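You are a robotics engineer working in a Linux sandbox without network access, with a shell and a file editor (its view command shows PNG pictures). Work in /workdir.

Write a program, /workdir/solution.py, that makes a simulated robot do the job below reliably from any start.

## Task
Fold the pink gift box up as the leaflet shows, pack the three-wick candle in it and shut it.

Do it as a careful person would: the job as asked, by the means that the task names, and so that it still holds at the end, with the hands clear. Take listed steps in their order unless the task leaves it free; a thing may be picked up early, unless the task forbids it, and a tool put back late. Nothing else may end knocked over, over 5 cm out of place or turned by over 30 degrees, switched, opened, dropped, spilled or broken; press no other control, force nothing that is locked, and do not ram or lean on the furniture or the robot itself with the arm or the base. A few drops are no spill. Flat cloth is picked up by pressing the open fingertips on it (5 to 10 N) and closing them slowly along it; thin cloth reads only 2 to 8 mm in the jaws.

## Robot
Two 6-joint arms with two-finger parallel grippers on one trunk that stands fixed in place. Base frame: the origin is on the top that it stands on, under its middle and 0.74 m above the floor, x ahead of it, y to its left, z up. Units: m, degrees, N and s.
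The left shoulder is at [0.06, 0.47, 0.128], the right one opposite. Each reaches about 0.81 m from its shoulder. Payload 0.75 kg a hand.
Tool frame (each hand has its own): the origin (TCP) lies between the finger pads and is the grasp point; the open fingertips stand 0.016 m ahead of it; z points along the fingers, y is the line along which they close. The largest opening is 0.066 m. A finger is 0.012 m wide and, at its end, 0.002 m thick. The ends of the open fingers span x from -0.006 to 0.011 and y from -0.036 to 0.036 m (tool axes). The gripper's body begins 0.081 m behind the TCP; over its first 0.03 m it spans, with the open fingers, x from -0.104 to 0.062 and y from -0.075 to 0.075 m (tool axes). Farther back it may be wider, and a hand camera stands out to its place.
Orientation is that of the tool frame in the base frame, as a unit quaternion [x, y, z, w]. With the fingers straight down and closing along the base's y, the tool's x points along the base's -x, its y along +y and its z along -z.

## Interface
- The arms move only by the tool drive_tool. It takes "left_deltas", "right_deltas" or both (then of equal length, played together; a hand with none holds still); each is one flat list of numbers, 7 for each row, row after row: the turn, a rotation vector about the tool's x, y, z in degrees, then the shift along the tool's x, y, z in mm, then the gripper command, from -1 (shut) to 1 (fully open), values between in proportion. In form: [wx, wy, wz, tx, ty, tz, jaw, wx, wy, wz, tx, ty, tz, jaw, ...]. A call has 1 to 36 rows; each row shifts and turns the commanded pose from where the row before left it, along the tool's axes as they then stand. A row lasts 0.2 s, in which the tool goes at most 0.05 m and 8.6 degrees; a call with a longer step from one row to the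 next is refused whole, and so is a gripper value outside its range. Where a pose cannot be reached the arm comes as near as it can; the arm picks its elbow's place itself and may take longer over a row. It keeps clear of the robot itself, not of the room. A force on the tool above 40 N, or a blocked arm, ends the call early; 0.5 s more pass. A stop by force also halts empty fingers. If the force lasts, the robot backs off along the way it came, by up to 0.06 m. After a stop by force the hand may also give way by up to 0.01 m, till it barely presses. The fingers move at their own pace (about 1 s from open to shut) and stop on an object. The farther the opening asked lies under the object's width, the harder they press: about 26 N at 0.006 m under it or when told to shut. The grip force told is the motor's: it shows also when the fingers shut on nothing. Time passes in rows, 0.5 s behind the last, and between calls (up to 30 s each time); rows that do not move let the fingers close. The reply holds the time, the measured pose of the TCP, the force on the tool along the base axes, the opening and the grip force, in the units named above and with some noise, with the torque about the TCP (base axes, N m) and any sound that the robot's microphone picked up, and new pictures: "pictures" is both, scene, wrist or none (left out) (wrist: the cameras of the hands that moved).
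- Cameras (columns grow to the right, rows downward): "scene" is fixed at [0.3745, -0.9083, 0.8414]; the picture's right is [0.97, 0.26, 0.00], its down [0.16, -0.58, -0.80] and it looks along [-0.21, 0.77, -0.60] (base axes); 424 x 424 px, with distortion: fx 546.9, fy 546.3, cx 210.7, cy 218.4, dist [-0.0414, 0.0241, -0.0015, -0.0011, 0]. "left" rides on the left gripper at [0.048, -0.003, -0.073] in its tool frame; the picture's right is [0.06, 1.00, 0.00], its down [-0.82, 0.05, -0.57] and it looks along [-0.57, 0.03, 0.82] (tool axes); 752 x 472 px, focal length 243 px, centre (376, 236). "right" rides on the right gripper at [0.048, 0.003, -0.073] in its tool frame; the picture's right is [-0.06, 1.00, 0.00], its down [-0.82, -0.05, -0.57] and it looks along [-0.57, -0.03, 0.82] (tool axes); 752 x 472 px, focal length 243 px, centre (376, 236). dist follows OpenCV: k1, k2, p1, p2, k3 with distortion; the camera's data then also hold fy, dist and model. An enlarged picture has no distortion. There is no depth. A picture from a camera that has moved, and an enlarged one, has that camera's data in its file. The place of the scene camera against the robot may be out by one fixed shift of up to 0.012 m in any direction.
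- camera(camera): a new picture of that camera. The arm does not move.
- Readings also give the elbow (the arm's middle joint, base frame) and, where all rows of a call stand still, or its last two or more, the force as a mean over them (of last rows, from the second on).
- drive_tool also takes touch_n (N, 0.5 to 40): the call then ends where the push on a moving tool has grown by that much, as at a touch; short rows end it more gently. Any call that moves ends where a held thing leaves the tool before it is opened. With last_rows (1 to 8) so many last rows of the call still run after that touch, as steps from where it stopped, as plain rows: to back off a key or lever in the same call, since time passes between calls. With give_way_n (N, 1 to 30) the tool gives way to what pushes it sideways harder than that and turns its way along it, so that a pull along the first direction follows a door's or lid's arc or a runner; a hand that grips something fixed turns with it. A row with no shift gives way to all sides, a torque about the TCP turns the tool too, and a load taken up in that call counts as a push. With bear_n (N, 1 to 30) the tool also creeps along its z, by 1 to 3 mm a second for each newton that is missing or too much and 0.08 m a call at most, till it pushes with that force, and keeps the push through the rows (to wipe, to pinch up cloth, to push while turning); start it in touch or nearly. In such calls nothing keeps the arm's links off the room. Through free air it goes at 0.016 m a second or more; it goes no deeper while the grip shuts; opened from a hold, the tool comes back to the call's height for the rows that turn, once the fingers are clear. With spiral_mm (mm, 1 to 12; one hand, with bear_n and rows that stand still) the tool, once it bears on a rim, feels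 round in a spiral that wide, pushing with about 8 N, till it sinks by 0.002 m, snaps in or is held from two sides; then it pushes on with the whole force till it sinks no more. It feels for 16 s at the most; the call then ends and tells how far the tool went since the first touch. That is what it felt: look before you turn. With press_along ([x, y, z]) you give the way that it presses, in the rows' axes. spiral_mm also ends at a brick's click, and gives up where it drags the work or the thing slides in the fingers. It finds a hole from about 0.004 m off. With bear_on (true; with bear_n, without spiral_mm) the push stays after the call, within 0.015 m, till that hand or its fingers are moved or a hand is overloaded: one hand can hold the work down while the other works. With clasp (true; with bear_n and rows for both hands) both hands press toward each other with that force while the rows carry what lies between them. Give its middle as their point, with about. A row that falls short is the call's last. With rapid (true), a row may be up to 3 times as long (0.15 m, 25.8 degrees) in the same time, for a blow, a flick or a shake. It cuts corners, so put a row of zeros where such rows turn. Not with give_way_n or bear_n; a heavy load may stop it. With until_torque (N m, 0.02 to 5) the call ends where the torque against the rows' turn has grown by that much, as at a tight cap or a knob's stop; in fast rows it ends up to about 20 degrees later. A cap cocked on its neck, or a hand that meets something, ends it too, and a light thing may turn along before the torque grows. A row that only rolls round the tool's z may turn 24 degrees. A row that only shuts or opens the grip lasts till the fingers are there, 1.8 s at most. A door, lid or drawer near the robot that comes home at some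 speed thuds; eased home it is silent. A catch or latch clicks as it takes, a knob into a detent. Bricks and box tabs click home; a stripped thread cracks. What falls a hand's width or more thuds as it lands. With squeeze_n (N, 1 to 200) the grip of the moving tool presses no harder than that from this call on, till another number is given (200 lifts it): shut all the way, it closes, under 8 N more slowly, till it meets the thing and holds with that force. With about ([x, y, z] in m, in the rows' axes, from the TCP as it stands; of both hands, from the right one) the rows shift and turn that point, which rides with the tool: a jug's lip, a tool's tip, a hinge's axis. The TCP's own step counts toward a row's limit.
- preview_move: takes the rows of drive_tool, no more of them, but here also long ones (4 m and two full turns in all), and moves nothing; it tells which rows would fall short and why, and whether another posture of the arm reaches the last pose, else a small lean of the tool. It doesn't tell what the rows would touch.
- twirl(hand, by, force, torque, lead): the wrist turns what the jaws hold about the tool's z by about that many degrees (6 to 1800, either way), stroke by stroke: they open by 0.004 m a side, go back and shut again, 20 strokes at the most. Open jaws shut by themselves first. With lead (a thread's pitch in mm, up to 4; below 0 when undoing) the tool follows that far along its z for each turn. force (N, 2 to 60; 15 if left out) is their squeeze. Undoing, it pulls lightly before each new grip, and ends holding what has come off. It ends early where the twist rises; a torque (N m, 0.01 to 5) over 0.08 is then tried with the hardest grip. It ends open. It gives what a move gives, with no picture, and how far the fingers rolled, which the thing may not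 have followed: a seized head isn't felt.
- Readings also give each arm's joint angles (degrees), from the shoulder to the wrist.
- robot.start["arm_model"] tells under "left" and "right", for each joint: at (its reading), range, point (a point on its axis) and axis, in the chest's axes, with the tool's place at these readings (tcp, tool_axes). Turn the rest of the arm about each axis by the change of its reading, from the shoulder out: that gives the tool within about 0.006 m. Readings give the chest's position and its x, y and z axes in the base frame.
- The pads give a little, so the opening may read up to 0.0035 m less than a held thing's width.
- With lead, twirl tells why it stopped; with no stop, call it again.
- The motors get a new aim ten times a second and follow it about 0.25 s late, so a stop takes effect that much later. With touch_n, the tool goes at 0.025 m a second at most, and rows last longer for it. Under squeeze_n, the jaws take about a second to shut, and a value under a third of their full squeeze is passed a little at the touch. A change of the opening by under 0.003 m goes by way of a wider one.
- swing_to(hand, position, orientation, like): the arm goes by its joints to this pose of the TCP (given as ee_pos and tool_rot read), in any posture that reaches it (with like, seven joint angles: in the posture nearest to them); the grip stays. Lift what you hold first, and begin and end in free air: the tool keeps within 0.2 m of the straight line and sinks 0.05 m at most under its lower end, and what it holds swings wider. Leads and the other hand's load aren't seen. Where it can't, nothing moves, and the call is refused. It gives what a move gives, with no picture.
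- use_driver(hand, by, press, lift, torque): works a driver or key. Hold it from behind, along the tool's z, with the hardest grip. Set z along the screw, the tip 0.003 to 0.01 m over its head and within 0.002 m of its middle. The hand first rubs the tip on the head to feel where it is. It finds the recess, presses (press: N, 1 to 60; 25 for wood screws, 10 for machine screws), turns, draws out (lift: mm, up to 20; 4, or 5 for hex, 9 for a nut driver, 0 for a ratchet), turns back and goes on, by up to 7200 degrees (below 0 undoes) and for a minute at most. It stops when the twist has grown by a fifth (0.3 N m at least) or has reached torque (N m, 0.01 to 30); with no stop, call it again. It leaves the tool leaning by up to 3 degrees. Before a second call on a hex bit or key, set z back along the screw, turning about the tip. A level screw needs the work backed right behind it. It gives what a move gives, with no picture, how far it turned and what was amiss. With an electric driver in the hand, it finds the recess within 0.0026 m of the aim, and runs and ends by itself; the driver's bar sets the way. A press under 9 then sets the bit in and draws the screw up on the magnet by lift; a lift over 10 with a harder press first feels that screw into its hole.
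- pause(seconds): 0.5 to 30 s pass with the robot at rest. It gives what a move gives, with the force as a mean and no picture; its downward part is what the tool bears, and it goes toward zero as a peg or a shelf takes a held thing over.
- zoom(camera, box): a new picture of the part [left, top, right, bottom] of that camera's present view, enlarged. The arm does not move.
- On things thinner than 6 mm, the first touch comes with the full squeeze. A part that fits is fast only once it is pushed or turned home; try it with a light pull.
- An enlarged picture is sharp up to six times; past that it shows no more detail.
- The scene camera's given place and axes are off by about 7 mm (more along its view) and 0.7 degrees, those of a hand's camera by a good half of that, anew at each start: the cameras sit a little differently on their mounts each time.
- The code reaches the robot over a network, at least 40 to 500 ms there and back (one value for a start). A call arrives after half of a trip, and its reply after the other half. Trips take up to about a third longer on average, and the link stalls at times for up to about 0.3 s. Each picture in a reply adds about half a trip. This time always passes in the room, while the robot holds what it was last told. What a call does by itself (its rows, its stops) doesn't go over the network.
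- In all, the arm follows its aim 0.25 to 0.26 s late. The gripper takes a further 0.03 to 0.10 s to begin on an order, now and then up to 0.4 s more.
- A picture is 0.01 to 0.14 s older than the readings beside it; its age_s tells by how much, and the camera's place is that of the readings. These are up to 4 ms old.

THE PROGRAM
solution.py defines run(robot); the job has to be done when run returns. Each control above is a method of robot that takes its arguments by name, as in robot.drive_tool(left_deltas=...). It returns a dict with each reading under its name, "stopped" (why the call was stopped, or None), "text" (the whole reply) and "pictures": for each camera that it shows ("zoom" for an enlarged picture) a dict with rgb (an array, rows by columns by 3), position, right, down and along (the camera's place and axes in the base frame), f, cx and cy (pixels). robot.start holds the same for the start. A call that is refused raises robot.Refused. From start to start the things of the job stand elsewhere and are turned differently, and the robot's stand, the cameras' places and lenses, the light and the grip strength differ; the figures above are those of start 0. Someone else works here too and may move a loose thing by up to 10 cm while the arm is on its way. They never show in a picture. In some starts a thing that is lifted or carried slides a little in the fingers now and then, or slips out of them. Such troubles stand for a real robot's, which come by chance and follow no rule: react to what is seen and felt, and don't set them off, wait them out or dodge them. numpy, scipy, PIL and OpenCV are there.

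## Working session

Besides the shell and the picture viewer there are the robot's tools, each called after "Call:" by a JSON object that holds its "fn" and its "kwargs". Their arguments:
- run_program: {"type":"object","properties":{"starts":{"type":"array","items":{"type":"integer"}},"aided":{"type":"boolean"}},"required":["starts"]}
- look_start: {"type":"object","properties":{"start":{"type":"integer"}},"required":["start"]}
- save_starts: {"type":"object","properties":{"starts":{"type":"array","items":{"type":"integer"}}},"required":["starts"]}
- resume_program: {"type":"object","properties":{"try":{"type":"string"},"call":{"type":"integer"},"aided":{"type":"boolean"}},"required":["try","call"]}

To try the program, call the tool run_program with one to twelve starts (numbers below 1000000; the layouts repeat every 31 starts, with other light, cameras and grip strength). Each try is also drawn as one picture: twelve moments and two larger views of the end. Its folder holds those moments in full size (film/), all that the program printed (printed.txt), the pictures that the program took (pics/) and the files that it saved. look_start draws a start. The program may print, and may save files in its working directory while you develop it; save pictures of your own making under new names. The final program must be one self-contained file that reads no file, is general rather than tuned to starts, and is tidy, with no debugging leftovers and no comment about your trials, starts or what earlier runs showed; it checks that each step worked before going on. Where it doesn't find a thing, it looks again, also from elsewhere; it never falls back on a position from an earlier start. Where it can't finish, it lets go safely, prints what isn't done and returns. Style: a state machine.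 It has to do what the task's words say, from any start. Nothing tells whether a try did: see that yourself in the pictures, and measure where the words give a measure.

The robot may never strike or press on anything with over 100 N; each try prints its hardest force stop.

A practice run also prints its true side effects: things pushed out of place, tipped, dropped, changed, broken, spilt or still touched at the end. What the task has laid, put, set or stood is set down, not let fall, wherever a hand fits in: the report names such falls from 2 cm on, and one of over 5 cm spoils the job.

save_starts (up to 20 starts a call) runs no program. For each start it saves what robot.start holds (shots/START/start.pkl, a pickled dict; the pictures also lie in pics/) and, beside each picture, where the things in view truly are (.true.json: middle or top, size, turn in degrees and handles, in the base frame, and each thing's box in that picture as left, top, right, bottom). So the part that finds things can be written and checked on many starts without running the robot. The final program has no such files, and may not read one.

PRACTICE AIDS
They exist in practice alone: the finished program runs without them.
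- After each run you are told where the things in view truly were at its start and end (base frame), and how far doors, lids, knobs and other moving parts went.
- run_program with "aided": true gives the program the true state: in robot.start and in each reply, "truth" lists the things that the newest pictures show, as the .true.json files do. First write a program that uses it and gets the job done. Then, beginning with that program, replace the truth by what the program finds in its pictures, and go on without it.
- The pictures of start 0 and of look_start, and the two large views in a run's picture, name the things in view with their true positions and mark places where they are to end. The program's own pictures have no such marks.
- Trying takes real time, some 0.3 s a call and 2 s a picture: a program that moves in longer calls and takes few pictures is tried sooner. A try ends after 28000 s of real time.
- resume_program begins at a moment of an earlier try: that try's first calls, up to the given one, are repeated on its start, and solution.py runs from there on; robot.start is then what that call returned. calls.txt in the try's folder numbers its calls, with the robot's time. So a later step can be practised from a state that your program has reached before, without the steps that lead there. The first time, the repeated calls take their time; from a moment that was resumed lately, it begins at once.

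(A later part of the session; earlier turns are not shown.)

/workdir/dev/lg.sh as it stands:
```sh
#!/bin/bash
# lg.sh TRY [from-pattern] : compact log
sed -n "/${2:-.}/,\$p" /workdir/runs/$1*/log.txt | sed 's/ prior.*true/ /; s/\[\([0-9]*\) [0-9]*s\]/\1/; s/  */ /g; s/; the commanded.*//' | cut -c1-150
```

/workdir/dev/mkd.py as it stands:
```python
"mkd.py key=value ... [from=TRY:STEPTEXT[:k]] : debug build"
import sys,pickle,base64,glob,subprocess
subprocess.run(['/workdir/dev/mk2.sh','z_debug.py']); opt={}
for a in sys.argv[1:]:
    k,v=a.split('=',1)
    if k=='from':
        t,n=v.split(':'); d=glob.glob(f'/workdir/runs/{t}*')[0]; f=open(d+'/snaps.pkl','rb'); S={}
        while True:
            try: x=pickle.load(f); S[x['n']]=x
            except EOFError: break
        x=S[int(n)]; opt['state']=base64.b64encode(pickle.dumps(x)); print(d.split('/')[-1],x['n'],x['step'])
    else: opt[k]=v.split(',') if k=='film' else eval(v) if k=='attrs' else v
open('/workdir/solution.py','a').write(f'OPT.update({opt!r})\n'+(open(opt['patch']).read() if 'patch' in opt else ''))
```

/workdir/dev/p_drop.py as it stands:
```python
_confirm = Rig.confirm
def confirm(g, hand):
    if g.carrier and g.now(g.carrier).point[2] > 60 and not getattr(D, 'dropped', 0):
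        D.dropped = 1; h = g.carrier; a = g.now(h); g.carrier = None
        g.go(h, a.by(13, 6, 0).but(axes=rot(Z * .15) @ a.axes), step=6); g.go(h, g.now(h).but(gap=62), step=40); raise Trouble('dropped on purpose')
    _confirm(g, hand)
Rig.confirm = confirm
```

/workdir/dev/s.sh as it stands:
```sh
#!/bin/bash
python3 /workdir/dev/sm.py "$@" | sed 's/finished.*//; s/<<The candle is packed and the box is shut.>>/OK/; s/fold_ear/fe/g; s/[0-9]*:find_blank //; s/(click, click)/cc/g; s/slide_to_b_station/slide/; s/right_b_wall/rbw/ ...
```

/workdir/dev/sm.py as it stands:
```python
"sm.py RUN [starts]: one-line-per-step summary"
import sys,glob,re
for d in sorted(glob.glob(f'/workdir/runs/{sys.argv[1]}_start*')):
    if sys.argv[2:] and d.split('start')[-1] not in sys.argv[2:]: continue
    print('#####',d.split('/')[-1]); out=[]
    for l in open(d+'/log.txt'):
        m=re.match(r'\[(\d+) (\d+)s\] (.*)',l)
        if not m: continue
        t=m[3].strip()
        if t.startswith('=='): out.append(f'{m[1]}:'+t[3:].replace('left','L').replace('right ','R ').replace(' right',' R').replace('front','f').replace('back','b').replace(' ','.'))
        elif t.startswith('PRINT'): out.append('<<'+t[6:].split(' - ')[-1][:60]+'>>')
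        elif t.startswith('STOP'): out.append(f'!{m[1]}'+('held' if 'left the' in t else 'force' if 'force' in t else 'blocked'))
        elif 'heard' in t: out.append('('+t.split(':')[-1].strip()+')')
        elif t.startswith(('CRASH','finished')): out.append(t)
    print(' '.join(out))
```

```bash
cd /workdir; sed -n 420,808p src/f_steps.py
```

```text
def grip_place(hand, top):
    """Place and turn of a candle with this top; of its two turns, the one that is easier on the hand's wrist."""
    x, y = top[:2, 3]
    easy = deg(np.arctan2(SHOULDER[hand][1] - y, SHOULDER[hand][0] - x)) - 90 * SIDE[hand]
    return vec(x, y, easy + (heading(top) - easy + 90) % 180 - 90)


def candle_hand(rig):
    return LEFT if rig.candle[1, 3] > 0 else RIGHT


def spare_reach(hand, top):
    """By how much a candle is far enough from the arm's foot for the hand, which is wide across it, to grip it."""
    away = top[:2, 3] - SHOULDER[hand][:2]
    return norm(away) - 142 - 45 * min(1, 1.5 * abs(unit(away) @ top[:2, 0]))


def sight_candle(rig, hand, near, slack=ON_TABLE):
    """The candle's top as this hand's camera shows it close to where it is expected; None if it is not there."""
    views = rig.hand_views([hand])
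    top = align_candle(near, views, slack)
    if top is None:
        top = align_candle(search_candle(near, views, 16), views, slack)
    return top if top is not None and norm(offset(top, near)[:2]) < 18 else None


def facing_out(hand, point):
    """The frame at this point of the table whose u points away from the arm's foot."""
    x, y = point[:2] - SHOULDER[hand][:2]
    return place(*point[:2], deg(np.arctan2(y, x)))


def clear_of_edge(frame):
    """Whether a candle there keeps to the part of the table that lies under the blank and the robot."""
    x = carry(frame, CANDLE_RIM)[:, 0]
    return -50 < x.min() and x.max() < 278


def push_candle_out(rig):
    """Pushes a candle that stands too near the arm's foot away, at the best point of its side that is in reach."""
    def worth(push):
        point, normal = push
        lever = np.cross(normal, point)[2]
        share = 40 / (36 ** 2 + lever ** 2)
        end = top @ place(*-36 ** 2 * share * normal[:2], deg(lever * share))
        return spare_reach(hand, end) + 10 * clear_of_edge(end)

    let_go(rig)
    hand = candle_hand(rig)
    rig.frame = facing_out(hand, rig.candle[:3, 3])
    tip = Aim((0, 0, rig.candle[2, 3] - 11), lean(18, 0), 0)
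    rig.swing(hand, tip.by(10, 0, 120))
    rig.glide(hand, tip.by(0, 0, 60).but(gap=66))
    top = sight_candle(rig, hand, rig.candle)
    pushes = [] if top is None else sorted(zip(CANDLE_RIM, CANDLE_NORMAL), key=worth, reverse=True)
    for point, normal in pushes:
        start, end = carry(top, [point + 14 * normal, point - 40 * normal])
        rig.frame = facing_out(hand, start)
        if norm((start - SHOULDER[hand])[:2]) > 112 and rig.can_reach(hand, tip):
            rig.glide(hand, tip.by(0, 0, 28))
            rig.go(hand, tip, step=5)
            rig.ride({hand: tip}, facing_out(hand, end), step=6)
            break
    rig.lift_off(hand, 90)
    find_candle(rig, rig.candle)


def take_candle(rig, hand):
    """Grips the candle across its middle and lifts it a little; tells whether it did, else it finds the candle anew."""
    let_go(rig)
    seen = rig.candle
    rig.frame = place(*grip_place(hand, seen))
    grip = Aim((0, 0, seen[2, 3] - GRIP_DEPTH), lean(0, 0, 90), 66)
    rig.swing(hand, grip.by(0, 0, 120))
    if not rig.can_reach(hand, grip):
        push_candle_out(rig)
        return False
    for height in (63, 35):
        rig.glide(hand, grip.by(0, 0, height))
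        seen = sight_candle(rig, hand, seen)
        if seen is None:
            break
        turn = heading(rig.frame)
        rig.frame = place(*seen[:2, 3], turn + (heading(seen) - turn + 90) % 180 - 90)
    else:
        rig.go(hand, grip.by(0, 0, 29), grip, step=6)
        if rig.reached(hand).point[2] < grip.point[2] + 7:
            rig.go(hand, grip.but(gap=0), step=40)
            rig.go(hand, grip.but(gap=0).by(0, 0, 14), step=6)
            if has_candle(rig, hand):
                rig.candle, rig.carrier = None, hand
                return True
            rig.go(hand, grip.but(gap=0), grip, step=10)
    rig.go(hand, grip.by(0, 0, 130))
    find_candle(rig, rig.candle)
    return False


def has_candle(rig, hand):
    return abs(rig.arms[hand].opening - CANDLE[1] + 1) < 5


def carry_candle(rig, hand, *goals):
    """Takes the candle that the hand holds low over the table through these places and turns."""
    carried = rig.now(hand)
    for goal in goals:
        rig.ride({hand: carried}, place(*goal))
        if not has_candle(rig, hand):
            raise Trouble('the candle has slipped out of the fingers')


def set_candle_down(rig):
    """Sets the candle down on the table where the hand is, or beside the box if it is over that."""
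    hand, rig.carrier = rig.carrier, None
    if hand and has_candle(rig, hand):
        rig.frame = rig.box.frame
        aim = rig.now(hand)
        if rig.seated and aim.point[1] < 170:
            rig.go(hand, aim.but(point=(*aim.point[:2], 105)), aim.but(point=(20, 200, 105)), step=14)
            aim = rig.now(hand)
        down = aim.but(point=(*aim.point[:2], CANDLE[2] - GRIP_DEPTH - 1))
        rig.go(hand, down.by(0, 0, 12), step=14)
        rig.go(hand, down, step=4)
        rig.go(hand, down.but(gap=66), down.but(gap=66).by(0, 0, 120), step=20)


def distance_to(outline, points):
    """The least distance of the points from the outline; below zero inside it."""
    return -max(cv2.pointPolygonTest(outline.astype('f4'), (float(x), float(y)), True) for x, y in points[:, :2])


def room_for(rig, frame):
    """How far a candle there would be from where the blank is yet to slide, and from where the hands work later."""
    rim, start = carry(frame, CANDLE_RIM), rig.box.frame
    way = [nudged(start, offset(STATION['front'], start) * share) for share in np.linspace(0, 1, 5)]
    swept = np.vstack([carry(each, RIM[::6]) for each in way])
    covered = np.vstack([rim, frame[None, :3, 3]])
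    return norm(swept[:, None, :2] - covered[:, :2], axis=2).min(), distance_to(WORK_AREA, rim)


def candle_in_the_way(rig):
    from_blank, from_work = room_for(rig, rig.candle)
    return from_blank < 14 if len(rig.blanks) < 2 and not at_station(rig, 'front') else from_work < 0


def at_station(rig, wall):
    return apart(rig.box.frame, STATION[wall]) < 18


def park_candle(rig):
    """Sets the candle down clear of the blank and, if it can be, of the work."""
    hand = candle_hand(rig)
    shoulder = SHOULDER[hand]

    def worth(frame):
        from_foot = norm((carry(frame, CANDLE_RIM) - shoulder)[:, :2], axis=1).min()
        if spare_reach(hand, frame) < 5 or from_foot < 115 or not clear_of_edge(frame):
            return -np.inf
        from_blank, from_work = room_for(rig, frame)
        return (20 * min(from_blank, 24) + 2 * np.clip(from_work, -60, 20) + min(spare_reach(hand, frame), 30)
                + min(frame[0, 3], 30))

    spot = max(places_around(place(110, shoulder[1] * .7, 0), 140, 20, 75, 15), key=worth)
    if take_candle(rig, hand):
        start, end = vec(*rig.frame[:2, 3], heading(rig.frame)), grip_place(hand, spot)
        carry_candle(rig, hand, (start + end) / 2, end)
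        set_candle_down(rig)
        find_candle(rig, spot)
        rig.look()


def pack_candle(rig):
    """Brings the candle up beside the box, sees how it lies in the hand, and sets it in, leaning clear of the lid."""
    hand = candle_hand(rig)
    if apart(rig.box.frame, BENCH) > 40:
        hold(rig, OTHER[hand])
    if not take_candle(rig, hand):
        return
    box = rig.box.frame
    x, y, _ = carry(box, (20, 255 * SIDE[hand], 0))
    abreast = rig.frame[0, 3], max(rig.frame[1, 3], y, key=abs), heading(rig.frame)
    carry_candle(rig, hand, abreast, (x, y, heading(box)))
    rig.frame = box
    rig.confirm(OTHER[hand])
    grip = rig.placed(hand, rig.reached(hand)).point
    top = sight_candle(rig, hand, pose(box[:3, :3], grip + GRIP_DEPTH * Z), IN_HAND)
    if top is None or top[2, 3] - grip[2] < GRIP_DEPTH - 6 or top[2, 2] < cos(6):
        raise Trouble('the candle has slid in the fingers')
    _, along, rise = (grip - top[:3, 3]) @ box[:3, :3]
    inside = Aim((-2, along * SIDE[hand], CANDLE[2] + 4 + rise), lean(8, 0, 90), 0)
    rig.go(hand, inside.by(20, 185, 78), inside.by(18, 0, 78), inside.by(2, 0, 68), step=16)
    if not has_candle(rig, hand):
        raise Trouble('the candle has slipped out of the fingers')
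    rig.confirm(OTHER[hand])
    rig.go(hand, inside.by(0, 0, 12), step=14)
    rig.go(hand, inside, step=4)
    leave_candle(rig, hand, inside)


def leave_candle(rig, hand, aim):
    """Lets go of the candle that stands in the box, with the hand at this aim, and sees how it stands."""
    aim, rig.carrier, rig.set_down = aim.but(gap=58), None, has_candle(rig, hand)
    rig.go(hand, aim, step=20)
    rig.go(hand, aim.by(4, 0, 33), aim.by(20, 0, 73), step=14)
    top = sight_candle(rig, hand, rig.frame @ pose(origin=(aim.point[0], 0, CANDLE[2] + 3)))
    rig.go(hand, aim.by(40, 150, 110))
    rig.look({'lid': 0})
    note_candle(rig, top)


def reseat_candle(rig):
    """Takes up a candle that has fallen into the box, and sets it down there in line with the walls."""
    let_go(rig)
    over = Aim((20, 0, 88), lean(8, 0, 90), 62)
    rig.swing(LEFT, over.by(20, 150, 40))
    rig.glide(LEFT, over)
    top = sight_candle(rig, LEFT, rig.candle)
    if top is None:
        rig.candle = None
        raise Trouble('the candle is not where it fell')
    u, v, height = carry(inverse(rig.frame), top[:3, 3])
    level = Aim((0, 0, height - 14), lean(np.clip(8 - u / 2, 0, 16), 0, 90), 0)
    grip = level.within(place(u, v, (heading(top) - heading(rig.frame) + 90) % 180 - 90)).but(gap=62)
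    rig.go(LEFT, grip.by(0, 0, 22), step=14)
    rig.go(LEFT, grip, step=5)
    rig.go(LEFT, grip.but(gap=0), step=40)
    if not has_candle(rig, LEFT):
        raise Trouble('the candle is not between the fingers')
    inside = level.by(u / 2, 0, 1)
    rig.go(LEFT, grip.but(gap=0).by(0, 0, 18), inside.by(0, 0, 18), inside, step=4, turn=3)
    leave_candle(rig, LEFT, inside)


# ---------------------------------------------------------------------------------------------- steps: the lid

SHUT = {'lid': 90, 'tuck': 90, 'back': 90, 'front': 89}


def bend_flap(rig, hand, flap):
    """Pinches a flap of the lid and turns it about its crease; a push would only move the loose lid."""
    hold(rig, OTHER[hand])
    panel, spot, skew, peak = {'tuck': ('tuck', (-239, 2, 1.5), 42, 116),
                               'wing': ('left wing', (-172, 107, 1.5), 18, 108)}[flap]
    crease, angles = panel.replace(LEFT, hand), rig.box.angles

    def pinch(angle, gap=0):
        """The lid leans back as the tuck flap comes round, which keeps the hand off the box."""
        lid = np.interp(angle, (65, peak), (angles['lid'], -16)) if flap == 'tuck' else angles['lid']
        frame = folded({**angles, 'lid': lid, panel: angle})[NAMES.index(panel)]
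        return Aim(spot, tool_axes((cos(skew), -sin(skew), 0), -Y), gap).within(frame)

    first = angles[crease]
    astride = pinch(first, 32)
    rig.swing(hand, astride.drawn_back(90))
    rig.glide(hand, astride.drawn_back(50), astride)
    rig.go(hand, pinch(first), step=20)
    if rig.arms[hand].opening < .8:
        raise Trouble(f'the {crease} is not between the fingers')
    rig.go(hand, *map(pinch, (*np.linspace(first, peak, 7), 80, .54 * peak)), step=8, turn=5)
    loose = pinch(peak / 2, 28)
    rig.go(hand, loose, loose.drawn_back(55), loose.drawn_back(85).by(0, 20, 10), step=14)
    rig.look({crease: .48 * peak, 'lid': angles['lid']})


@contextmanager
def steadied(rig, hand):
    """Keeps the box from sliding, with a fingertip on a side's ridge, which is clear of the lid."""
    let_go(rig)
    ridge = Aim((20, 83.5, 56), lean(0, 35), 0)
    rig.swing(hand, ridge.by(10, 60, 70))
    rig.confirm(hand)
    rig.glide(hand, ridge.by(0, 0, 10))
    rig.go(hand, ridge, ridge.but(push=(0, -3, -8)), step=4)
    yield
    rig.lift_off(hand, 40, (0, 60, 40))


def open_lid(rig, hand):
    """Pushes a lid back that has sprung half open, to make room for folding its flaps in."""
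    def at_edge(tip, ahead=0):
        tuck = folded({**rig.box.angles, 'lid': tip})[NAMES.index('tuck')]
        return Aim(carry(tuck, (-258, 8, 1.5)) + (ahead, 0, -18), lean(25, 15, 0), 0)

    start = at_edge(rig.box.angles['lid'], 30)
    with steadied(rig, OTHER[hand]):
        rig.swing(hand, start.by(20, 30, 70))
        rig.glide(hand, start)
        rig.go(hand, *map(at_edge, np.linspace(rig.box.angles['lid'], -28, 7)), step=8)
        rig.go(hand, at_edge(-10), at_edge(5, 10), at_edge(5, 60).by(0, 30, 30), step=14)
    rig.look({'lid': -4, 'back': 90, 'tuck': 42})


def lid_frame(tip, back=90):
    """Takes aims written for an upright lid to the lid as it is when tipped forward by so much."""
    lid = NAMES.index('lid')
    return folded({**FLAT, 'back': back, 'lid': tip})[lid] @ inverse(folded({**FLAT, 'back': 90})[lid])


def on_wing(angle, reach=33, off=0):
    """One fingertip behind a wing at this angle, the other behind the lid."""
    tip = vec(-54 + reach * sin(angle) - (2 + off) * cos(angle), 77 + reach * cos(angle) + (2 + off) * sin(angle),
              np.interp(angle, (30, 120, 170), (98, 102, 112)))
    gap = np.interp(angle, (0, 90, 165), (16, 8, 1.5)) + max(0, tip[0] + 54)
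    return Aim(tip - X * gap / 2, lean(0, np.interp(angle, (0, 150), (34, 54)), 270), gap)


def fold_wing(rig, hand):
    """Rolls a bent wing over until it nearly lies on the lid, so that it springs back to a right angle."""
    hold(rig, OTHER[hand])
    angles = rig.box.angles
    lid, first = lid_frame(angles['lid'], angles['back']), np.clip(angles[f'{hand} wing'] - 10, 0, 90)
    start = on_wing(first, 33, 18).within(lid)
    rig.swing(hand, start.by(50, 80, 55))
    rig.glide(hand, start.by(0, 50, 20), start)
    rig.work(hand, *(on_wing(angle).within(lid).but(push=2 * vec(cos(angle), -sin(angle), 0))
                     for angle in (first, 60, 78, 96, 115) if angle >= first),
             *(on_wing(*stage).within(lid) for stage in ((135, 34), (152, 38), (165, 45))))
    rig.go(hand, *(on_wing(*stage).within(lid) for stage in ((150, 36), (130, 36), (100, 38), (90, 38, 14))), step=10)
    rig.go(hand, on_wing(90, 38, 40).within(lid).by(0, 10, 25), on_wing(90, 38, 60).within(lid).by(60, 20, 40))
    rig.look({f'{hand} wing': 87})


def astride_lid(turn):
    """The hand's axes, turned forward by so much from along an upright lid, and the way to its front finger."""
    return rot(Y * rad(turn)) @ lean(0, 18, 90), vec(cos(turn), 0, -sin(turn))


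def on_tuck(angle, off=0):
    """One fingertip on the tuck flap of an upright lid, the other behind the lid."""
    reach, turn, spare = (np.interp(angle, (40, 85, 110), values)
                          for values in ((34, 32, 30), (-5, -26, -36), (14, 10, 0)))
    tip = vec(-54 + reach * sin(angle) - (1.5 + off) * cos(angle), 8,
              159.2 + reach * cos(angle) + (1.5 + off) * sin(angle))
    axes, across = astride_lid(turn)
    gap = max(0, tip[0] + 55.5) / across[0] + spare
    return Aim(tip - across * gap / 2, axes, gap, vec(1.1, 0, -2.2) * ramp(angle, 60, 108))


def on_lid(tip, force=0, gap=60, turn=6):
    """The back fingertip on the lid, which is tipped by so much, and the other one ahead of it."""
    axes, across = astride_lid(turn - tip)
    return Aim(vec(-55.5, 8, 128.5) + across * gap / 2, axes, gap).within(lid_frame(tip)).pressing(force)


def shut_lid(rig, hand):
    """Folds the tuck flap in under the lid, lowers the lid until its flaps are in the box, and presses it home."""
    def tucked(angle, tip):
        return on_tuck(angle).within(lid_frame(tip))

    angles = rig.box.angles
    lid, first = lid_frame(angles['lid'], angles['back']), np.clip(angles['tuck'] - 8, 30, 64)
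    start = on_tuck(first, 16).within(lid).pressing(0)
    with steadied(rig, OTHER[hand]):
        rig.swing(hand, start.by(50, 60, 60))
        rig.glide(hand, start.by(0, 0, 25), start)
        way = [on_tuck(first).within(lid),
               *(tucked(angle, angles['lid'] + more) for angle, more in ((68, 4), (82, 10), (96, 16), (110, 26)))]
        for fold in (109, 117, 125):
            rig.go(hand, *way, tucked(fold, 56), tucked(fold, 68), on_lid(75, 1.5, 37, 16), step=9, turn=5)
            if rig.reached(hand).point[2] < rig.now(hand).point[2] + 10:
                break
            way = [tucked(fold, 64), tucked(fold, 52)]
        else:
            raise Trouble('the flaps of the lid do not go into the box')
        rig.go(hand, on_lid(75, 1.5, 40), step=5, turn=5)
        press_home(rig, hand)
    rig.look(SHUT)


def press_home(rig, hand):
    """Presses the lid down with one finger, and draws the front wall up to the tuck flap with the other."""
    rig.go(hand, on_lid(76, 2), on_lid(84, 3), on_lid(91, 7), on_lid(93, 12, turn=18), step=5)
    rig.go(hand, on_lid(93, 12, 26, 18), step=10)
    lifted = rig.reached(hand).but(gap=26).by(4, 0, 13)
    rig.go(hand, lifted, step=12)
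    rig.go(hand, lifted.by(10, 0, 8).but(gap=40), lifted.by(10, 0, 60).but(gap=46), lifted.by(26, 120, 90))


def press_lid(rig, hand):
    """Presses a lid home whose flaps are in the box."""
    let_go(rig)
    rig.swing(hand, on_lid(74).by(20, 40, 90))
    rig.confirm(hand)
    rig.glide(hand, on_lid(74).by(0, 0, 20))
    press_home(rig, hand)
    rig.look(SHUT)
```

```bash
cd /workdir; cat src/e_look.py; python3 dev/mkd.py patch=dev/p_drop.py
```

```text
# ----------------------------------------------------------------------------------------------------- looking

REST = Aim((250, 200, 150), lean(0, 30, 90), 66)
LOOKOUT = Aim((310, 230, 180), lean(14, 22, 70), 66)
ARM_SLACK = np.r_[[3.] * 6, .6, .6, .6, .25, .25, .25, 1.5, 2, 2.5]
SCENE_SLACK = vec(15, 15, 15, .7, .7, .7)


@dataclass
class Sighting:
    """Where a camera stood, seen from the flat blank in one of its places, with the weights of that measurement."""
    camera: str
    joints: np.ndarray
    blank: int
    frame: np.ndarray
    weights: np.ndarray


def sight_blank(box, view, noise):
    """The frame and the weights of a sighting; None if the view shows too little of the blank."""
    box = search_box(box, [view], 48, 16)
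    _, fitting, told = align(box, [view], [1e-3] * 6, {}, (20, 14, 10, 7, 5, 3, 2, 2))
    if fitting < 120:
        return None
    axes = np.kron(np.eye(2), box.frame[:3, :3])
    spread = np.linalg.inv(axes.T @ told[-6:, -6:] @ axes + 1e-4 * np.eye(6)) + np.diag(np.repeat(noise, 3) ** 2)
    return inverse(box.frame) @ view.camera, np.linalg.cholesky(np.linalg.inv(spread)).T


class Rig(Mover):
    """The arms and the cameras, with what they last showed of the box and the candle."""

    def __init__(self, robot):
        super().__init__(robot)
        self.given_scene = given_camera(robot.start['pictures']['scene'])
        self.overview = View(robot.start['pictures']['scene'], self.given_scene, (0, 0))
        self.mounts, self.sightings, self.blanks = {}, [], []
        self.box = self.candle = self.holder = self.carrier = None
        self.pressed, self.seated = set(), set()
        self.table_level, self.most_upright = 0, 90
        self.packed = self.set_down = self.upset = False
        self.tries = Counter()

    def after_stop(self, reason, gaps, free):
        harmless = super().after_stop(reason, gaps, free)
        if harmless and self.carrier in gaps:
            raise Trouble('the candle has slipped out of the fingers')
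        return harmless

    def rest(self, *hands, spot=REST):
        """Takes the hands out to where their cameras overlook the work."""
        frame, self.frame = self.frame, np.eye(4)
        try:
            for hand in hands:
                if self.now(hand).rows_to(spot.but(gap=self.now(hand).gap), 5, 2) > 1:
                    self.swing(hand, spot)
                self.arms[hand].aim = self.arms[hand].aim.but(gap=66)
        finally:
            self.frame = frame

    def hand_pictures(self, hands):
        return self.play({hand: [self.arms[hand].aim] for hand in hands}, pictures='wrist')['pictures']

    def hand_views(self, hands):
        pictures = self.hand_pictures(hands)
        return [View(pictures[hand], self.arms[hand].camera(self.arms[hand].q), (.8, .15)) for hand in hands]

    def scene_view(self, points, margin, slack=(.3, .015)):
        """An enlarged picture of the scene camera that takes in the points, with a margin round them."""
        spots, size = self.overview.project(points), min(self.overview.pink.shape) - 1
        scale = self.overview.focal / norm(np.mean(points, 0) - self.overview.camera[:3, 3])
        half = np.clip(np.ptp(spots, axis=0).max() / 2 + margin * scale, 36, size / 2)
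        middle = np.clip((spots.min(0) + spots.max(0)) / 2, half, size - half)
        picture = self.call('zoom', camera='scene', box=np.r_[middle - half, middle + half].astype(int).tolist())
        picture = picture['pictures']['zoom']
        return View(picture, self.overview.camera @ inverse(self.given_scene) @ given_camera(picture), slack)

    def survey(self, tour):
        """Pictures the flat blank from the poses of the tour, and learns from that how arms and cameras are off."""
        x, y = self.box.frame[:2, 3]
        self.frame = place(np.clip(x, 200, 240), np.clip(y, -60, 60), 0)
        shots = []
        for aim in tour:
            self.go_both({hand: aim for hand in HANDS}, step=35, free=True)
            pictures = self.hand_pictures(HANDS)
            shots += [(hand, arm.q, pictures[hand]) for hand, arm in self.arms.items()]
        self.rest(*HANDS)
        for hand, arm in self.arms.items():
            if hand not in self.mounts:
                arm.mount = self.mounts[hand] = true_mount([shot[2] for shot in shots if shot[0] == hand], arm.mount)
        found = [(hand, q, sight_blank(self.box, View(picture, self.arms[hand].camera(q), (25, 5)), (.5, .12)))
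                 for hand, q, picture in shots]
        found.append(('scene', None, sight_blank(self.box, self.scene_view(self.box.face_points(), 70, (15, 1)),
                                                 (.3, .005))))
        fresh = [Sighting(camera, q, len(self.blanks), *seen) for camera, q, seen in found if seen]
        blanks, agree = self.calibrate(self.sightings + fresh, self.blanks + [self.box.frame])
        fresh = [seen for seen, agrees in zip(fresh, agree[len(self.sightings):]) if agrees]
        if min(sum(seen.camera == hand for seen in fresh) for hand in HANDS) < .6 * len(tour):
            raise Trouble('the pictures of the blank do not agree')
        self.sightings, self.blanks = self.sightings + fresh, blanks
        self.believe(Box(blanks[-1], self.box.angles))

    def calibrate(self, sightings, blanks):
        """Fits joint offsets, camera mounts and the blank's places; gives those, and which sightings agree."""
        slack = np.r_[ARM_SLACK, ARM_SLACK, SCENE_SLACK, np.tile((60, 60, 8), len(blanks))]

        def adopt(values):
            for arm, own in zip(self.arms.values(), values[:30].reshape(2, 15)):
                arm.bias, arm.shift = rad(own[:6]), own[12:] - 2 * Z
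                arm.mount = nudged(self.mounts[arm.hand], own[6:12])
            self.overview.camera = nudged(self.given_scene, values[30:36])
            return [nudged(frame, (x, y, 0, 0, 0, turn))
                    for frame, (x, y, turn) in zip(blanks, values[36:].reshape(-1, 3))]

        def misses(values):
            frames, out = adopt(values), []
            for seen in sightings:
                arm = self.arms.get(seen.camera)
                camera = arm.camera(seen.joints) if arm else self.overview.camera
                out += [*seen.weights @ offset(seen.frame, inverse(frames[seen.blank]) @ camera)]
            return np.array(out)

        total = np.zeros(len(slack))
        for width in (60, 20, 10, 10):
            miss = misses(total)
            rows = np.array([(miss - misses(total + step)) * 1e3 for step in np.eye(len(slack)) * 1e-3]).T
            total += robust_step(rows, miss, np.ones(len(miss)), width, total, slack)[0]
        agree = norm(misses(total).reshape(-1, 6), axis=1) < 6
        for arm in self.arms.values():
            arm.aim = arm.aim_at(arm.goal, arm.aim.gap)
        return adopt(total), agree

    def believe(self, box):
        self.frame = place(*box.frame[:2, 3], heading(box.frame))
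        self.box = Box(self.frame, box.angles)

    def look(self, expected=None):
        """Measures the box, with the free hands at rest; expected gives the creases that were worked on."""
        expected = expected or {}
        before = Box(self.frame, self.box.angles)
        starts = [before.bent(expected), before] if expected else [before]
        free = [hand for hand in HANDS if hand != self.holder]
        locked = [name for name in CREASES if name.split()[0] in self.seated and 'wing' not in name]
        self.rest(*free)
        views = self.hand_views(free) + [self.scene_view(starts[0].face_points(), 25)]
        found = track(starts, views, expected, locked)
        if not found:
            self.rest(*free, spot=LOOKOUT)
            views = self.hand_views(free) + [self.scene_view(starts[0].face_points(), 130)]
            self.rest(*free)
            found = track([*starts, *(search_box(box, views, 128, 40) for box in starts)], views, CREASES)
        if not found:
            self.box = starts[0]
            raise Trouble('the box is not as it should be')
        self.seated = {hand for hand in self.seated if found.angles[f'{hand} outer'] > 80}
        self.believe(found)

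    def confirm(self, hand):
        """Makes sure with this hand's camera, just before the box is touched, that it is still in its place."""
        views = self.hand_views([hand])
        found = settle(self.box, views, dict.fromkeys(CREASES, 1), (14, 9, 6, 4, 3, 2))
        if agreement(found, views) < .3 or apart(found.frame, self.frame) > 10:
            raise Trouble('the box has moved')
```

Call:
{"fn": "run_program", "kwargs": {"starts": [95,122], "aided": true}}

```text
start 95: the program ran to its end; ended at 942 s after 426 calls; force stops 0; side effects: none; picture: runs/098_start95/film.png
truly, at the start (base frame, m): pink gift box middle [0.148, 0.005, 0.002], turned 113.0 degrees; three-wick candle middle [0.073, 0.298, 0.017], turned -142.0 degrees; pink gift box inside top [0.144, 0.003, 0.003], turned 113.0 degrees; pink gift box left inner wall middle [0.215, -0.156, 0.002], turned to 0.0 degrees (shut 90.0, open 0.0); pink gift box left wall top middle [0.204, -0.129, 0.002], turned to 0.0 degrees (shut 90.0, open 0.0)
truly, at the end (base frame, m): pink gift box middle [0.211, -0.005, 0.001], turned 91.0 degrees; pink gift box left wall top middle [0.212, -0.091, 0.054], turned to 90.9 degrees (shut 90.0, open 0.0); pink gift box right wall top middle [0.21, 0.08, 0.054], turned to 90.6 degrees (shut 90.0, open 0.0); pink gift box left outer wall middle [0.212, -0.094, 0.028], turned to 89.5 degrees (shut 90.0, open 0.0); pink gift box right outer wall middle [0.21, 0.083, 0.028], turned to 89.5 degrees (shut 90.0, open 0.0); pink gift box left lid wing middle [0.212, -0.083, 0.033], turned to 88.8 degrees (shut 90.0, open 0.0); pink gift box left inner wall middle [0.212, -0.087, 0.028], turned to 88.3 degrees (shut 90.0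, open 0.0); pink gift box right lid wing middle [0.21, 0.072, 0.033], turned to 88.8 degrees (shut 90.0, open 0.0); pink gift box right inner wall middle [0.21, 0.076, 0.028], turned to 88.6 degrees (shut 90.0, open 0.0); pink gift box lid middle [0.211, -0.005, 0.052], turned to 91.1 degrees (shut 90.0, open 0.0); pink gift box front wall middle [0.266, -0.005, 0.028], turned to 89.0 degrees (shut 90.0, open 0.0); pink gift box tuck flap middle [0.263, -0.005, 0.027], turned to 88.4 degrees (shut 90.0, open 0.0); pink gift box back wall middle [0.158, -0.006, 0.028], turned to 91.4 degrees (shut 90.0, open 0.0)
truly, parts that move: pink gift box left inner wall turns from 90 (shut) to 0 (open) degrees: 0 at the start, -0.1 to 103.7 on the way, 88.3 at the end; pink gift box left wall top turns from 90 (shut) to 0 (open) degrees: 0 at the start, 0 to 99.3 on the way, 90.9 at the end; pink gift box right front ear turns from 90 (shut) to 0 (open) degrees: -0 at the start, -1.8 to 167.1 on the way, 89.5 at the end; pink gift box front wall turns from 90 (shut) to 0 (open) degrees: 0 at the start, -0.1 to 137.4 on the way, 89 at the end; pink gift box right wall top turns from 90 (shut) to 0 (open) degrees: 0 at the start, 0 to 98.4 on the way, 90.6 at the end; pink gift box right outer wall turns from 90 (shut) to 0 (open) degrees: -0 at the start, -0.1 to 90.5 on the way, 89.5 at the end; pink gift box right inner wall turns from 90 (shut) to 0 (open) degrees: 0 at the start, -0.1 to 102.8 on the way, 88.6 at the end; pink gift box right back ear turns from 90 (shut) to 0 (open) degrees: 0 at the start, -45.1 to 149.2 on the way, 89.5 at the end

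start 122: the program ran to its end; ended at 899 s after 439 calls; force stops 0; side effects: none; picture: runs/098_start122/film.png
truly, at the start (base frame, m): pink gift box middle [0.222, -0.014, 0.002], turned 89.0 degrees; three-wick candle middle [0.108, 0.269, 0.017], turned 28.0 degrees; pink gift box inside top [0.218, -0.014, 0.003], turned 89.0 degrees; pink gift box left front ear middle [0.3, -0.123, 0.002], turned to -0.0 degrees (shut 90.0, open 0.0); pink gift box front wall middle [0.302, -0.014, 0.002], turned to 0.0 degrees (shut 90.0, open 0.0); pink gift box left outer wall middle [0.22, -0.129, 0.002], turned to -0.0 degrees (shut 90.0, open 0.0); pink gift box left wall top middle [0.22, -0.158, 0.002], turned to 0.0 degrees (shut 90.0, open 0.0); pink gift box right front ear middle [0.302, 0.094, 0.002], turned to -0.0 degrees (shut 90.0, open 0.0); pink gift box left inner wall middle [0.22, -0.188, 0.002], turned to 0.0 degrees (shut 90.0, open 0.0); pink gift box left back ear middle [0.141, -0.121, 0.002], turned to 0.0 degrees (shut 90.0, open 0.0); pink gift box right outer wall middle [0.223, 0.101, 0.002], turned to -0.0 degrees (shut 90.0, open 0.0); pink gift box back wall middle [0.141, -0.013, 0.002], turned to -0.0 degrees (shut 90.0, open 0.0); pink gift box right wall top middle [0.223, 0.131, 0.002], turned to 0.0 degrees (shut 90.0, open 0.0); pink gift box right inner wall middle [0.223, 0.161, 0.002], turned to 0.0 degrees (shut 90.0, open 0.0); pink gift box right back ear middle [0.143, 0.096, 0.002], turned to 0.0 degrees (shut 90.0, open 0.0); pink gift box left lid wing middle [0.06, -0.108, 0.002], turned to 0.0 degrees (shut 90.0, open 0.0)
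truly, at the end (base frame, m): pink gift box left wall top middle [0.22, -0.087, 0.055], turned to 88.8 degrees (shut 90.0, open 0.0); pink gift box right wall top middle [0.224, 0.084, 0.055], turned to 88.5 degrees (shut 90.0, open 0.0); pink gift box left front ear middle [0.251, -0.087, 0.027], turned to 89.5 degrees (shut 90.0, open 0.0); pink gift box left outer wall middle [0.22, -0.09, 0.028], turned to 89.5 degrees (shut 90.0, open 0.0); pink gift box right outer wall middle [0.224, 0.087, 0.028], turned to 89.5 degrees (shut 90.0, open 0.0); pink gift box left lid wing middle [0.22, -0.079, 0.033], turned to 88.8 degrees (shut 90.0, open 0.0); pink gift box left inner wall middle [0.22, -0.083, 0.029], turned to 90.4 degrees (shut 90.0, open 0.0); pink gift box right inner wall middle [0.224, 0.08, 0.029], turned to 90.7 degrees (shut 90.0, open 0.0); pink gift box lid middle [0.222, -0.002, 0.052], turned to 91.1 degrees (shut 90.0, open 0.0); pink gift box front wall middle [0.276, -0.003, 0.028], turned to 89.0 degrees (shut 90.0, open 0.0); pink gift box tuck flap middle [0.273, -0.003, 0.027], turned to 88.4 degrees (shut 90.0, open 0.0); pink gift box back wall middle [0.169, -0.001, 0.028], turned to 91.4 degrees (shut 90.0, open 0.0)
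truly, parts that move: pink gift box left front ear turns from 90 (shut) to 0 (open) degrees: -0 at the start, -26.5 to 163 on the way, 89.5 at the end; pink gift box front wall turns from 90 (shut) to 0 (open) degrees: 0 at the start, 0 to 137.2 on the way, 89 at the end; pink gift box left outer wall turns from 90 (shut) to 0 (open) degrees: -0 at the start, -0.1 to 90.5 on the way, 89.5 at the end; pink gift box left wall top turns from 90 (shut) to 0 (open) degrees: 0 at the start, 0 to 98.2 on the way, 88.8 at the end; pink gift box right front ear turns from 90 (shut) to 0 (open) degrees: -0 at the start, -1.7 to 165.7 on the way, 89.5 at the end; pink gift box left inner wall turns from 90 (shut) to 0 (open) degrees: 0 at the start, -0.1 to 109 on the way, 90.4 at the end; pink gift box left back ear turns from 90 (shut) to 0 (open) degrees: 0 at the start, -32.5 to 161.4 on the way, 89.5 at the end; pink gift box right outer wall turns from 90 (shut) to 0 (open) degrees: -0 at the start, -0.3 to 90.5 on the way, 89.5 at the end
```

```bash
cd /workdir; dev/s.sh 098 | cut -c1-400; for s in 95 122; do dev/lg.sh 098_start$s | sed -n '/== pack_candle/,/== bend_flap/p' | cut -c1-220 | head -60; done; cat runs/098_start95/printed.txt | tail
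```

```text
##### 098_start122
17:find 22:drag 35:park 56:survey 69:flip_ear.f 91:raise_wall.f 109:slide 121:flip_ear.b 135:raise_wall.b 166:fe.L.b 182:fe.L.f 190:fe.R.b 208:fe.R.f 216:rbw.R 224:raise.R 235:rbw.R 243:roll.R cc 256:seat.R 266:raise.L 287:roll.L !294held cc 302:seat.L 312:pack <<pack: dropped on purpose>> 330:recover 335:find 349:reseat 363:bf.L.wing 378:fw.L 386:bf.R.wing 403:fw.R 411:bf.R.tuck 419:shut_lid.R 43
##### 098_start95
17:find 22:drag 35:survey 48:flip_ear.f 63:raise_wall.f 81:slide 93:flip_ear.b 108:raise_wall.b 139:fe.L.b 155:fe.L.f 163:fe.R.b 181:fe.R.f 189:rbw.R 197:raise.R 208:rbw.R 216:roll.R cc 229:seat.R 239:raise.L 260:roll.L cc 273:seat.L 283:push_out 299:pack <<pack: dropped on purpose>> 315:recover 320:find 334:reseat 348:bf.L.wing 363:fw.L 371:bf.R.wing 388:fw.R 396:bf.R.tuck 404:shut_lid.R !413held
299 == pack_candle
302 . take_candle:1561 | l g66 e[0,2,1] F[0,0,6]
303 . sight_candle:1502 | l g66 e[0,2,-1] F[0,3,3]
303 candle got [117.1, 260.4, -38.4] 33 true ([113.0, 261.0, 142.0], 0.017, 0)
304 . take_candle:1561 | l g66 e[1,0,0] F[0,0,7]
305 . sight_candle:1502 | l g66 e[0,0,0] F[0,0,6]
305 candle got [116.8, 260.6, -38.5] 33 true ([113.0, 261.0, 142.0], 0.017, 0)
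306 . take_candle:1568 | l g66 e[0,0,1] F[0,0,7]
307 . take_candle:1570 | l g52 e[0,0,0] F[0,0,12]
308 . take_candle:1571 | l g52 e[0,-1,1] F[2,0,-12]
309 . carry_candle:1589 | l g52 e[0,-1,1] F[2,-1,-11]
310 . carry_candle:1589 | l g52 e[1,2,0] F[-6,7,-3]
311 . pack_candle:1666 | r g66 e[0,1,-4] F[-1,2,-7]
311 confirm 0.55 apart 1.3
312 . sight_candle:1502 | l g52 e[2,1,0] F[-6,6,-2]
312 candle got [231.6, 253.6, 0.9] 46 true ([228.0, 253.0, -179.0], 0.031, 0)
313 . pack_candle:1673 | l g52 e[0,0,-3] F[5,-13,0]
314 . pack_candle:1676 | l g52 e[2,2,-14] F[8,-20,-1]
315 . pack_candle:1676 | l g62 e[2,2,-11] F[5,-12,-2]
315 PRINT pack_candle: dropped on purpose
315 == recover
316 . back_away:1884 | l g66 e[1,0,-5] F[0,0,4]
317 . back_away:1885 | l g66 e[3,1,-3] F[7,-10,1]
319 . recover:1894 | l g66 e[0,1,-6] F[4,-4,-2] | r g66 e[1,1,0] F[3,2,-2]
320 track 3 [210.0, -4.0, 1.0] cpu 8.3 agree 0.58 
 saw | off 
320 == find_candle
322 . find_candle:1473 | l g66 e[0,1,-1] F[-5,4,-6]
323 . find_candle:1475 | l g66 e[0,1,-1] F[-4,2,-4]
324 candle got False False true ([223.0, 5.0, -170.0], 0.02, 0)
327 . find_candle:1473 | r g66 e[0,2,-2] F[-1,-2,-6]
328 . find_candle:1475 | r g66 e[0,1,-2] F[-2,0,-6]
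329 candle got False False true ([223.0, 5.0, -170.0], 0.02, 0)
332 . find_candle:1473 | l g66 e[1,2,-3] F[-4,6,-5]
333 . find_candle:1475 | l g66 e[1,2,-2] F[-3,6,-5]
334 candle got [226.6, 6.1, 9.9] 37 true ([223.0, 5.0, -170.0], 0.02, 0)
334 == reseat_candle
336 . reseat_candle:1698 | l g63 e[-1,0,-3] F[-6,18,-3]
337 . sight_candle:1502 | l g63 e[-1,0,-3] F[-7,17,-3]
337 candle got [227.1, 4.7, 9.9] 37 true ([223.0, 5.0, -170.0], 0.02, 0)
338 . reseat_candle:1706 | l g63 e[-1,2,-7] F[7,-17,0]
339 . reseat_candle:1707 lid=-2 | l g62 e[-3,-1,3] F[0,-2,10]
340 . reseat_candle:1708 | l g52 e[-1,0,-1] F[-3,7,6]
341 . reseat_candle:1712 lid=-5 | l g52 e[2,0,-1] F[2,0,5]
342 . leave_candle:1685 fro=86 | l g58 e[2,0,-2] F[2,-6,2]
343 . leave_candle:1686 lid=-2 | l g58 e[5,3,-13] F[-1,1,-7]
344 . sight_candle:1502 | l g58 e[5,3,-12] F[0,0,-6]
344 candle got [223.8, -2.6, 1.0] 37 true ([220.0, -2.0, -179.0], 0.02, 0)
345 . leave_candle:1688 | l g58 e[4,1,-3] F[6,-12,2]
347 . leave_candle:1689 | l g66 e[-1,1,-5] F[3,-4,-4] | r g66 e[0,1,-5] F[-1,1,-7]
348 track 3 [211.0, -4.0, 0.0] cpu 2.7 agree 0.58 
 saw fro=88 | off 
348 == bend_flap left wing
312 == pack_candle
313 . let_go:1252 | r g30 e[0,-2,-2] F[9,10,-1]
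317 . take_candle:1561 | l g66 e[1,0,1] F[2,-2,6]
318 . sight_candle:1502 | l g66 e[1,-1,1] F[0,-2,6]
318 candle got [26.1, 249.0, -60.4] 33 true ([38.0, 251.0, -61.0], 0.017, 0)
319 . take_candle:1561 | l g66 e[0,0,1] F[1,-2,6]
320 . sight_candle:1502 | l g66 e[0,0,0] F[2,-2,6]
320 candle got [26.8, 249.4, -60.3] 33 true ([38.0, 251.0, -61.0], 0.017, 0)
321 . take_candle:1568 | l g66 e[0,1,0] F[-1,-3,7]
322 . take_candle:1570 | l g52 e[0,1,0] F[-1,-5,12]
323 . take_candle:1571 | l g52 e[1,2,2] F[0,0,-11]
324 . carry_candle:1589 | l g52 e[0,2,1] F[-2,-11,-5]
325 . carry_candle:1589 | l g52 e[0,1,-1] F[-6,8,-3]
326 . pack_candle:1666 | r g66 e[-1,1,-5] F[2,1,-7]
326 confirm 0.60 apart 0.9
327 . sight_candle:1502 | l g52 e[0,0,-1] F[-6,7,-3]
327 candle got [232.9, 250.4, 0.3] 46 true ([243.0, 250.0, -1.0], 0.031, 0)
328 . pack_candle:1673 | l g52 e[0,0,-7] F[7,-17,1]
329 . pack_candle:1676 | l g52 e[1,2,-13] F[8,-21,-1]
330 . pack_candle:1676 | l g62 e[1,1,-9] F[8,-20,0]
330 PRINT pack_candle: dropped on purpose
330 == recover
331 . back_away:1884 | l g66 e[1,1,-4] F[-1,2,2]
332 . back_away:1885 | l g66 e[1,2,-1] F[7,-11,1]
334 . recover:1894 | l g66 e[0,1,-4] F[3,-4,-4] | r g66 e[0,0,-1] F[4,2,-2]
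335 track 3 [223.0, -4.0, 0.0] cpu 6.9 agree 0.59 
 saw tuc=1 | off 
335 == find_candle
337 . find_candle:1473 | l g66 e[0,2,-3] F[-2,3,-6]
338 . find_candle:1475 | l g66 e[0,2,-3] F[-1,3,-6]
339 candle got False False true ([238.0, 4.0, 8.0], 0.02, 0)
342 . find_candle:1473 | r g66 e[0,1,-1] F[-3,-4,-6]
343 . find_candle:1475 | r g66 e[0,1,0] F[-2,-3,-6]
344 candle got False False true ([238.0, 4.0, 8.0], 0.02, 0)
347 . find_candle:1473 | l g66 e[-1,2,-3] F[-5,6,-5]
348 . find_candle:1475 | l g66 e[-1,2,-3] F[-4,5,-5]
349 candle got [228.7, 2.6, 8.3] 36 true ([238.0, 4.0, 8.0], 0.02, 0)
349 == reseat_candle
351 . reseat_candle:1698 | l g63 e[-1,0,-3] F[-7,20,-4]
352 . sight_candle:1502 | l g63 e[-1,0,-2] F[-8,18,-5]
352 candle got [227.5, 3.4, 8.4] 36 true ([238.0, 4.0, 8.0], 0.02, 0)
353 . reseat_candle:1706 | l g63 e[0,0,-2] F[3,-11,-1]
354 . reseat_candle:1707 fro=87 box[226.0, -4.0, 0.0] | l g63 e[-2,-1,2] F[0,-3,9]
355 . reseat_candle:1708 | l g52 e[-2,-1,-1] F[4,-10,13]
356 . reseat_candle:1712 lid=-3 | l g52 e[1,1,-2] F[3,-3,5]
357 . leave_candle:1685 fro=86 | l g58 e[0,1,-2] F[0,1,3]
358 . leave_candle:1686 lid=-1 | l g58 e[3,2,-9] F[-4,8,-6]
359 . sight_candle:1502 | l g58 e[3,2,-8] F[-3,8,-7]
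359 candle got [222.6, -2.1, -1.2] 36 true ([233.0, -1.0, -2.0], 0.02, 0)
360 . leave_candle:1688 | l g58 e[2,0,-3] F[6,-11,1]
362 . leave_candle:1689 | l g66 e[1,1,-3] F[3,-5,-3] | r g66 e[-1,1,-4] F[4,5,-3]
363 track 3 [225.0, -4.0, 0.0] cpu 2.0 agree 0.56 
 saw | off 
363 == bend_flap left wing
```

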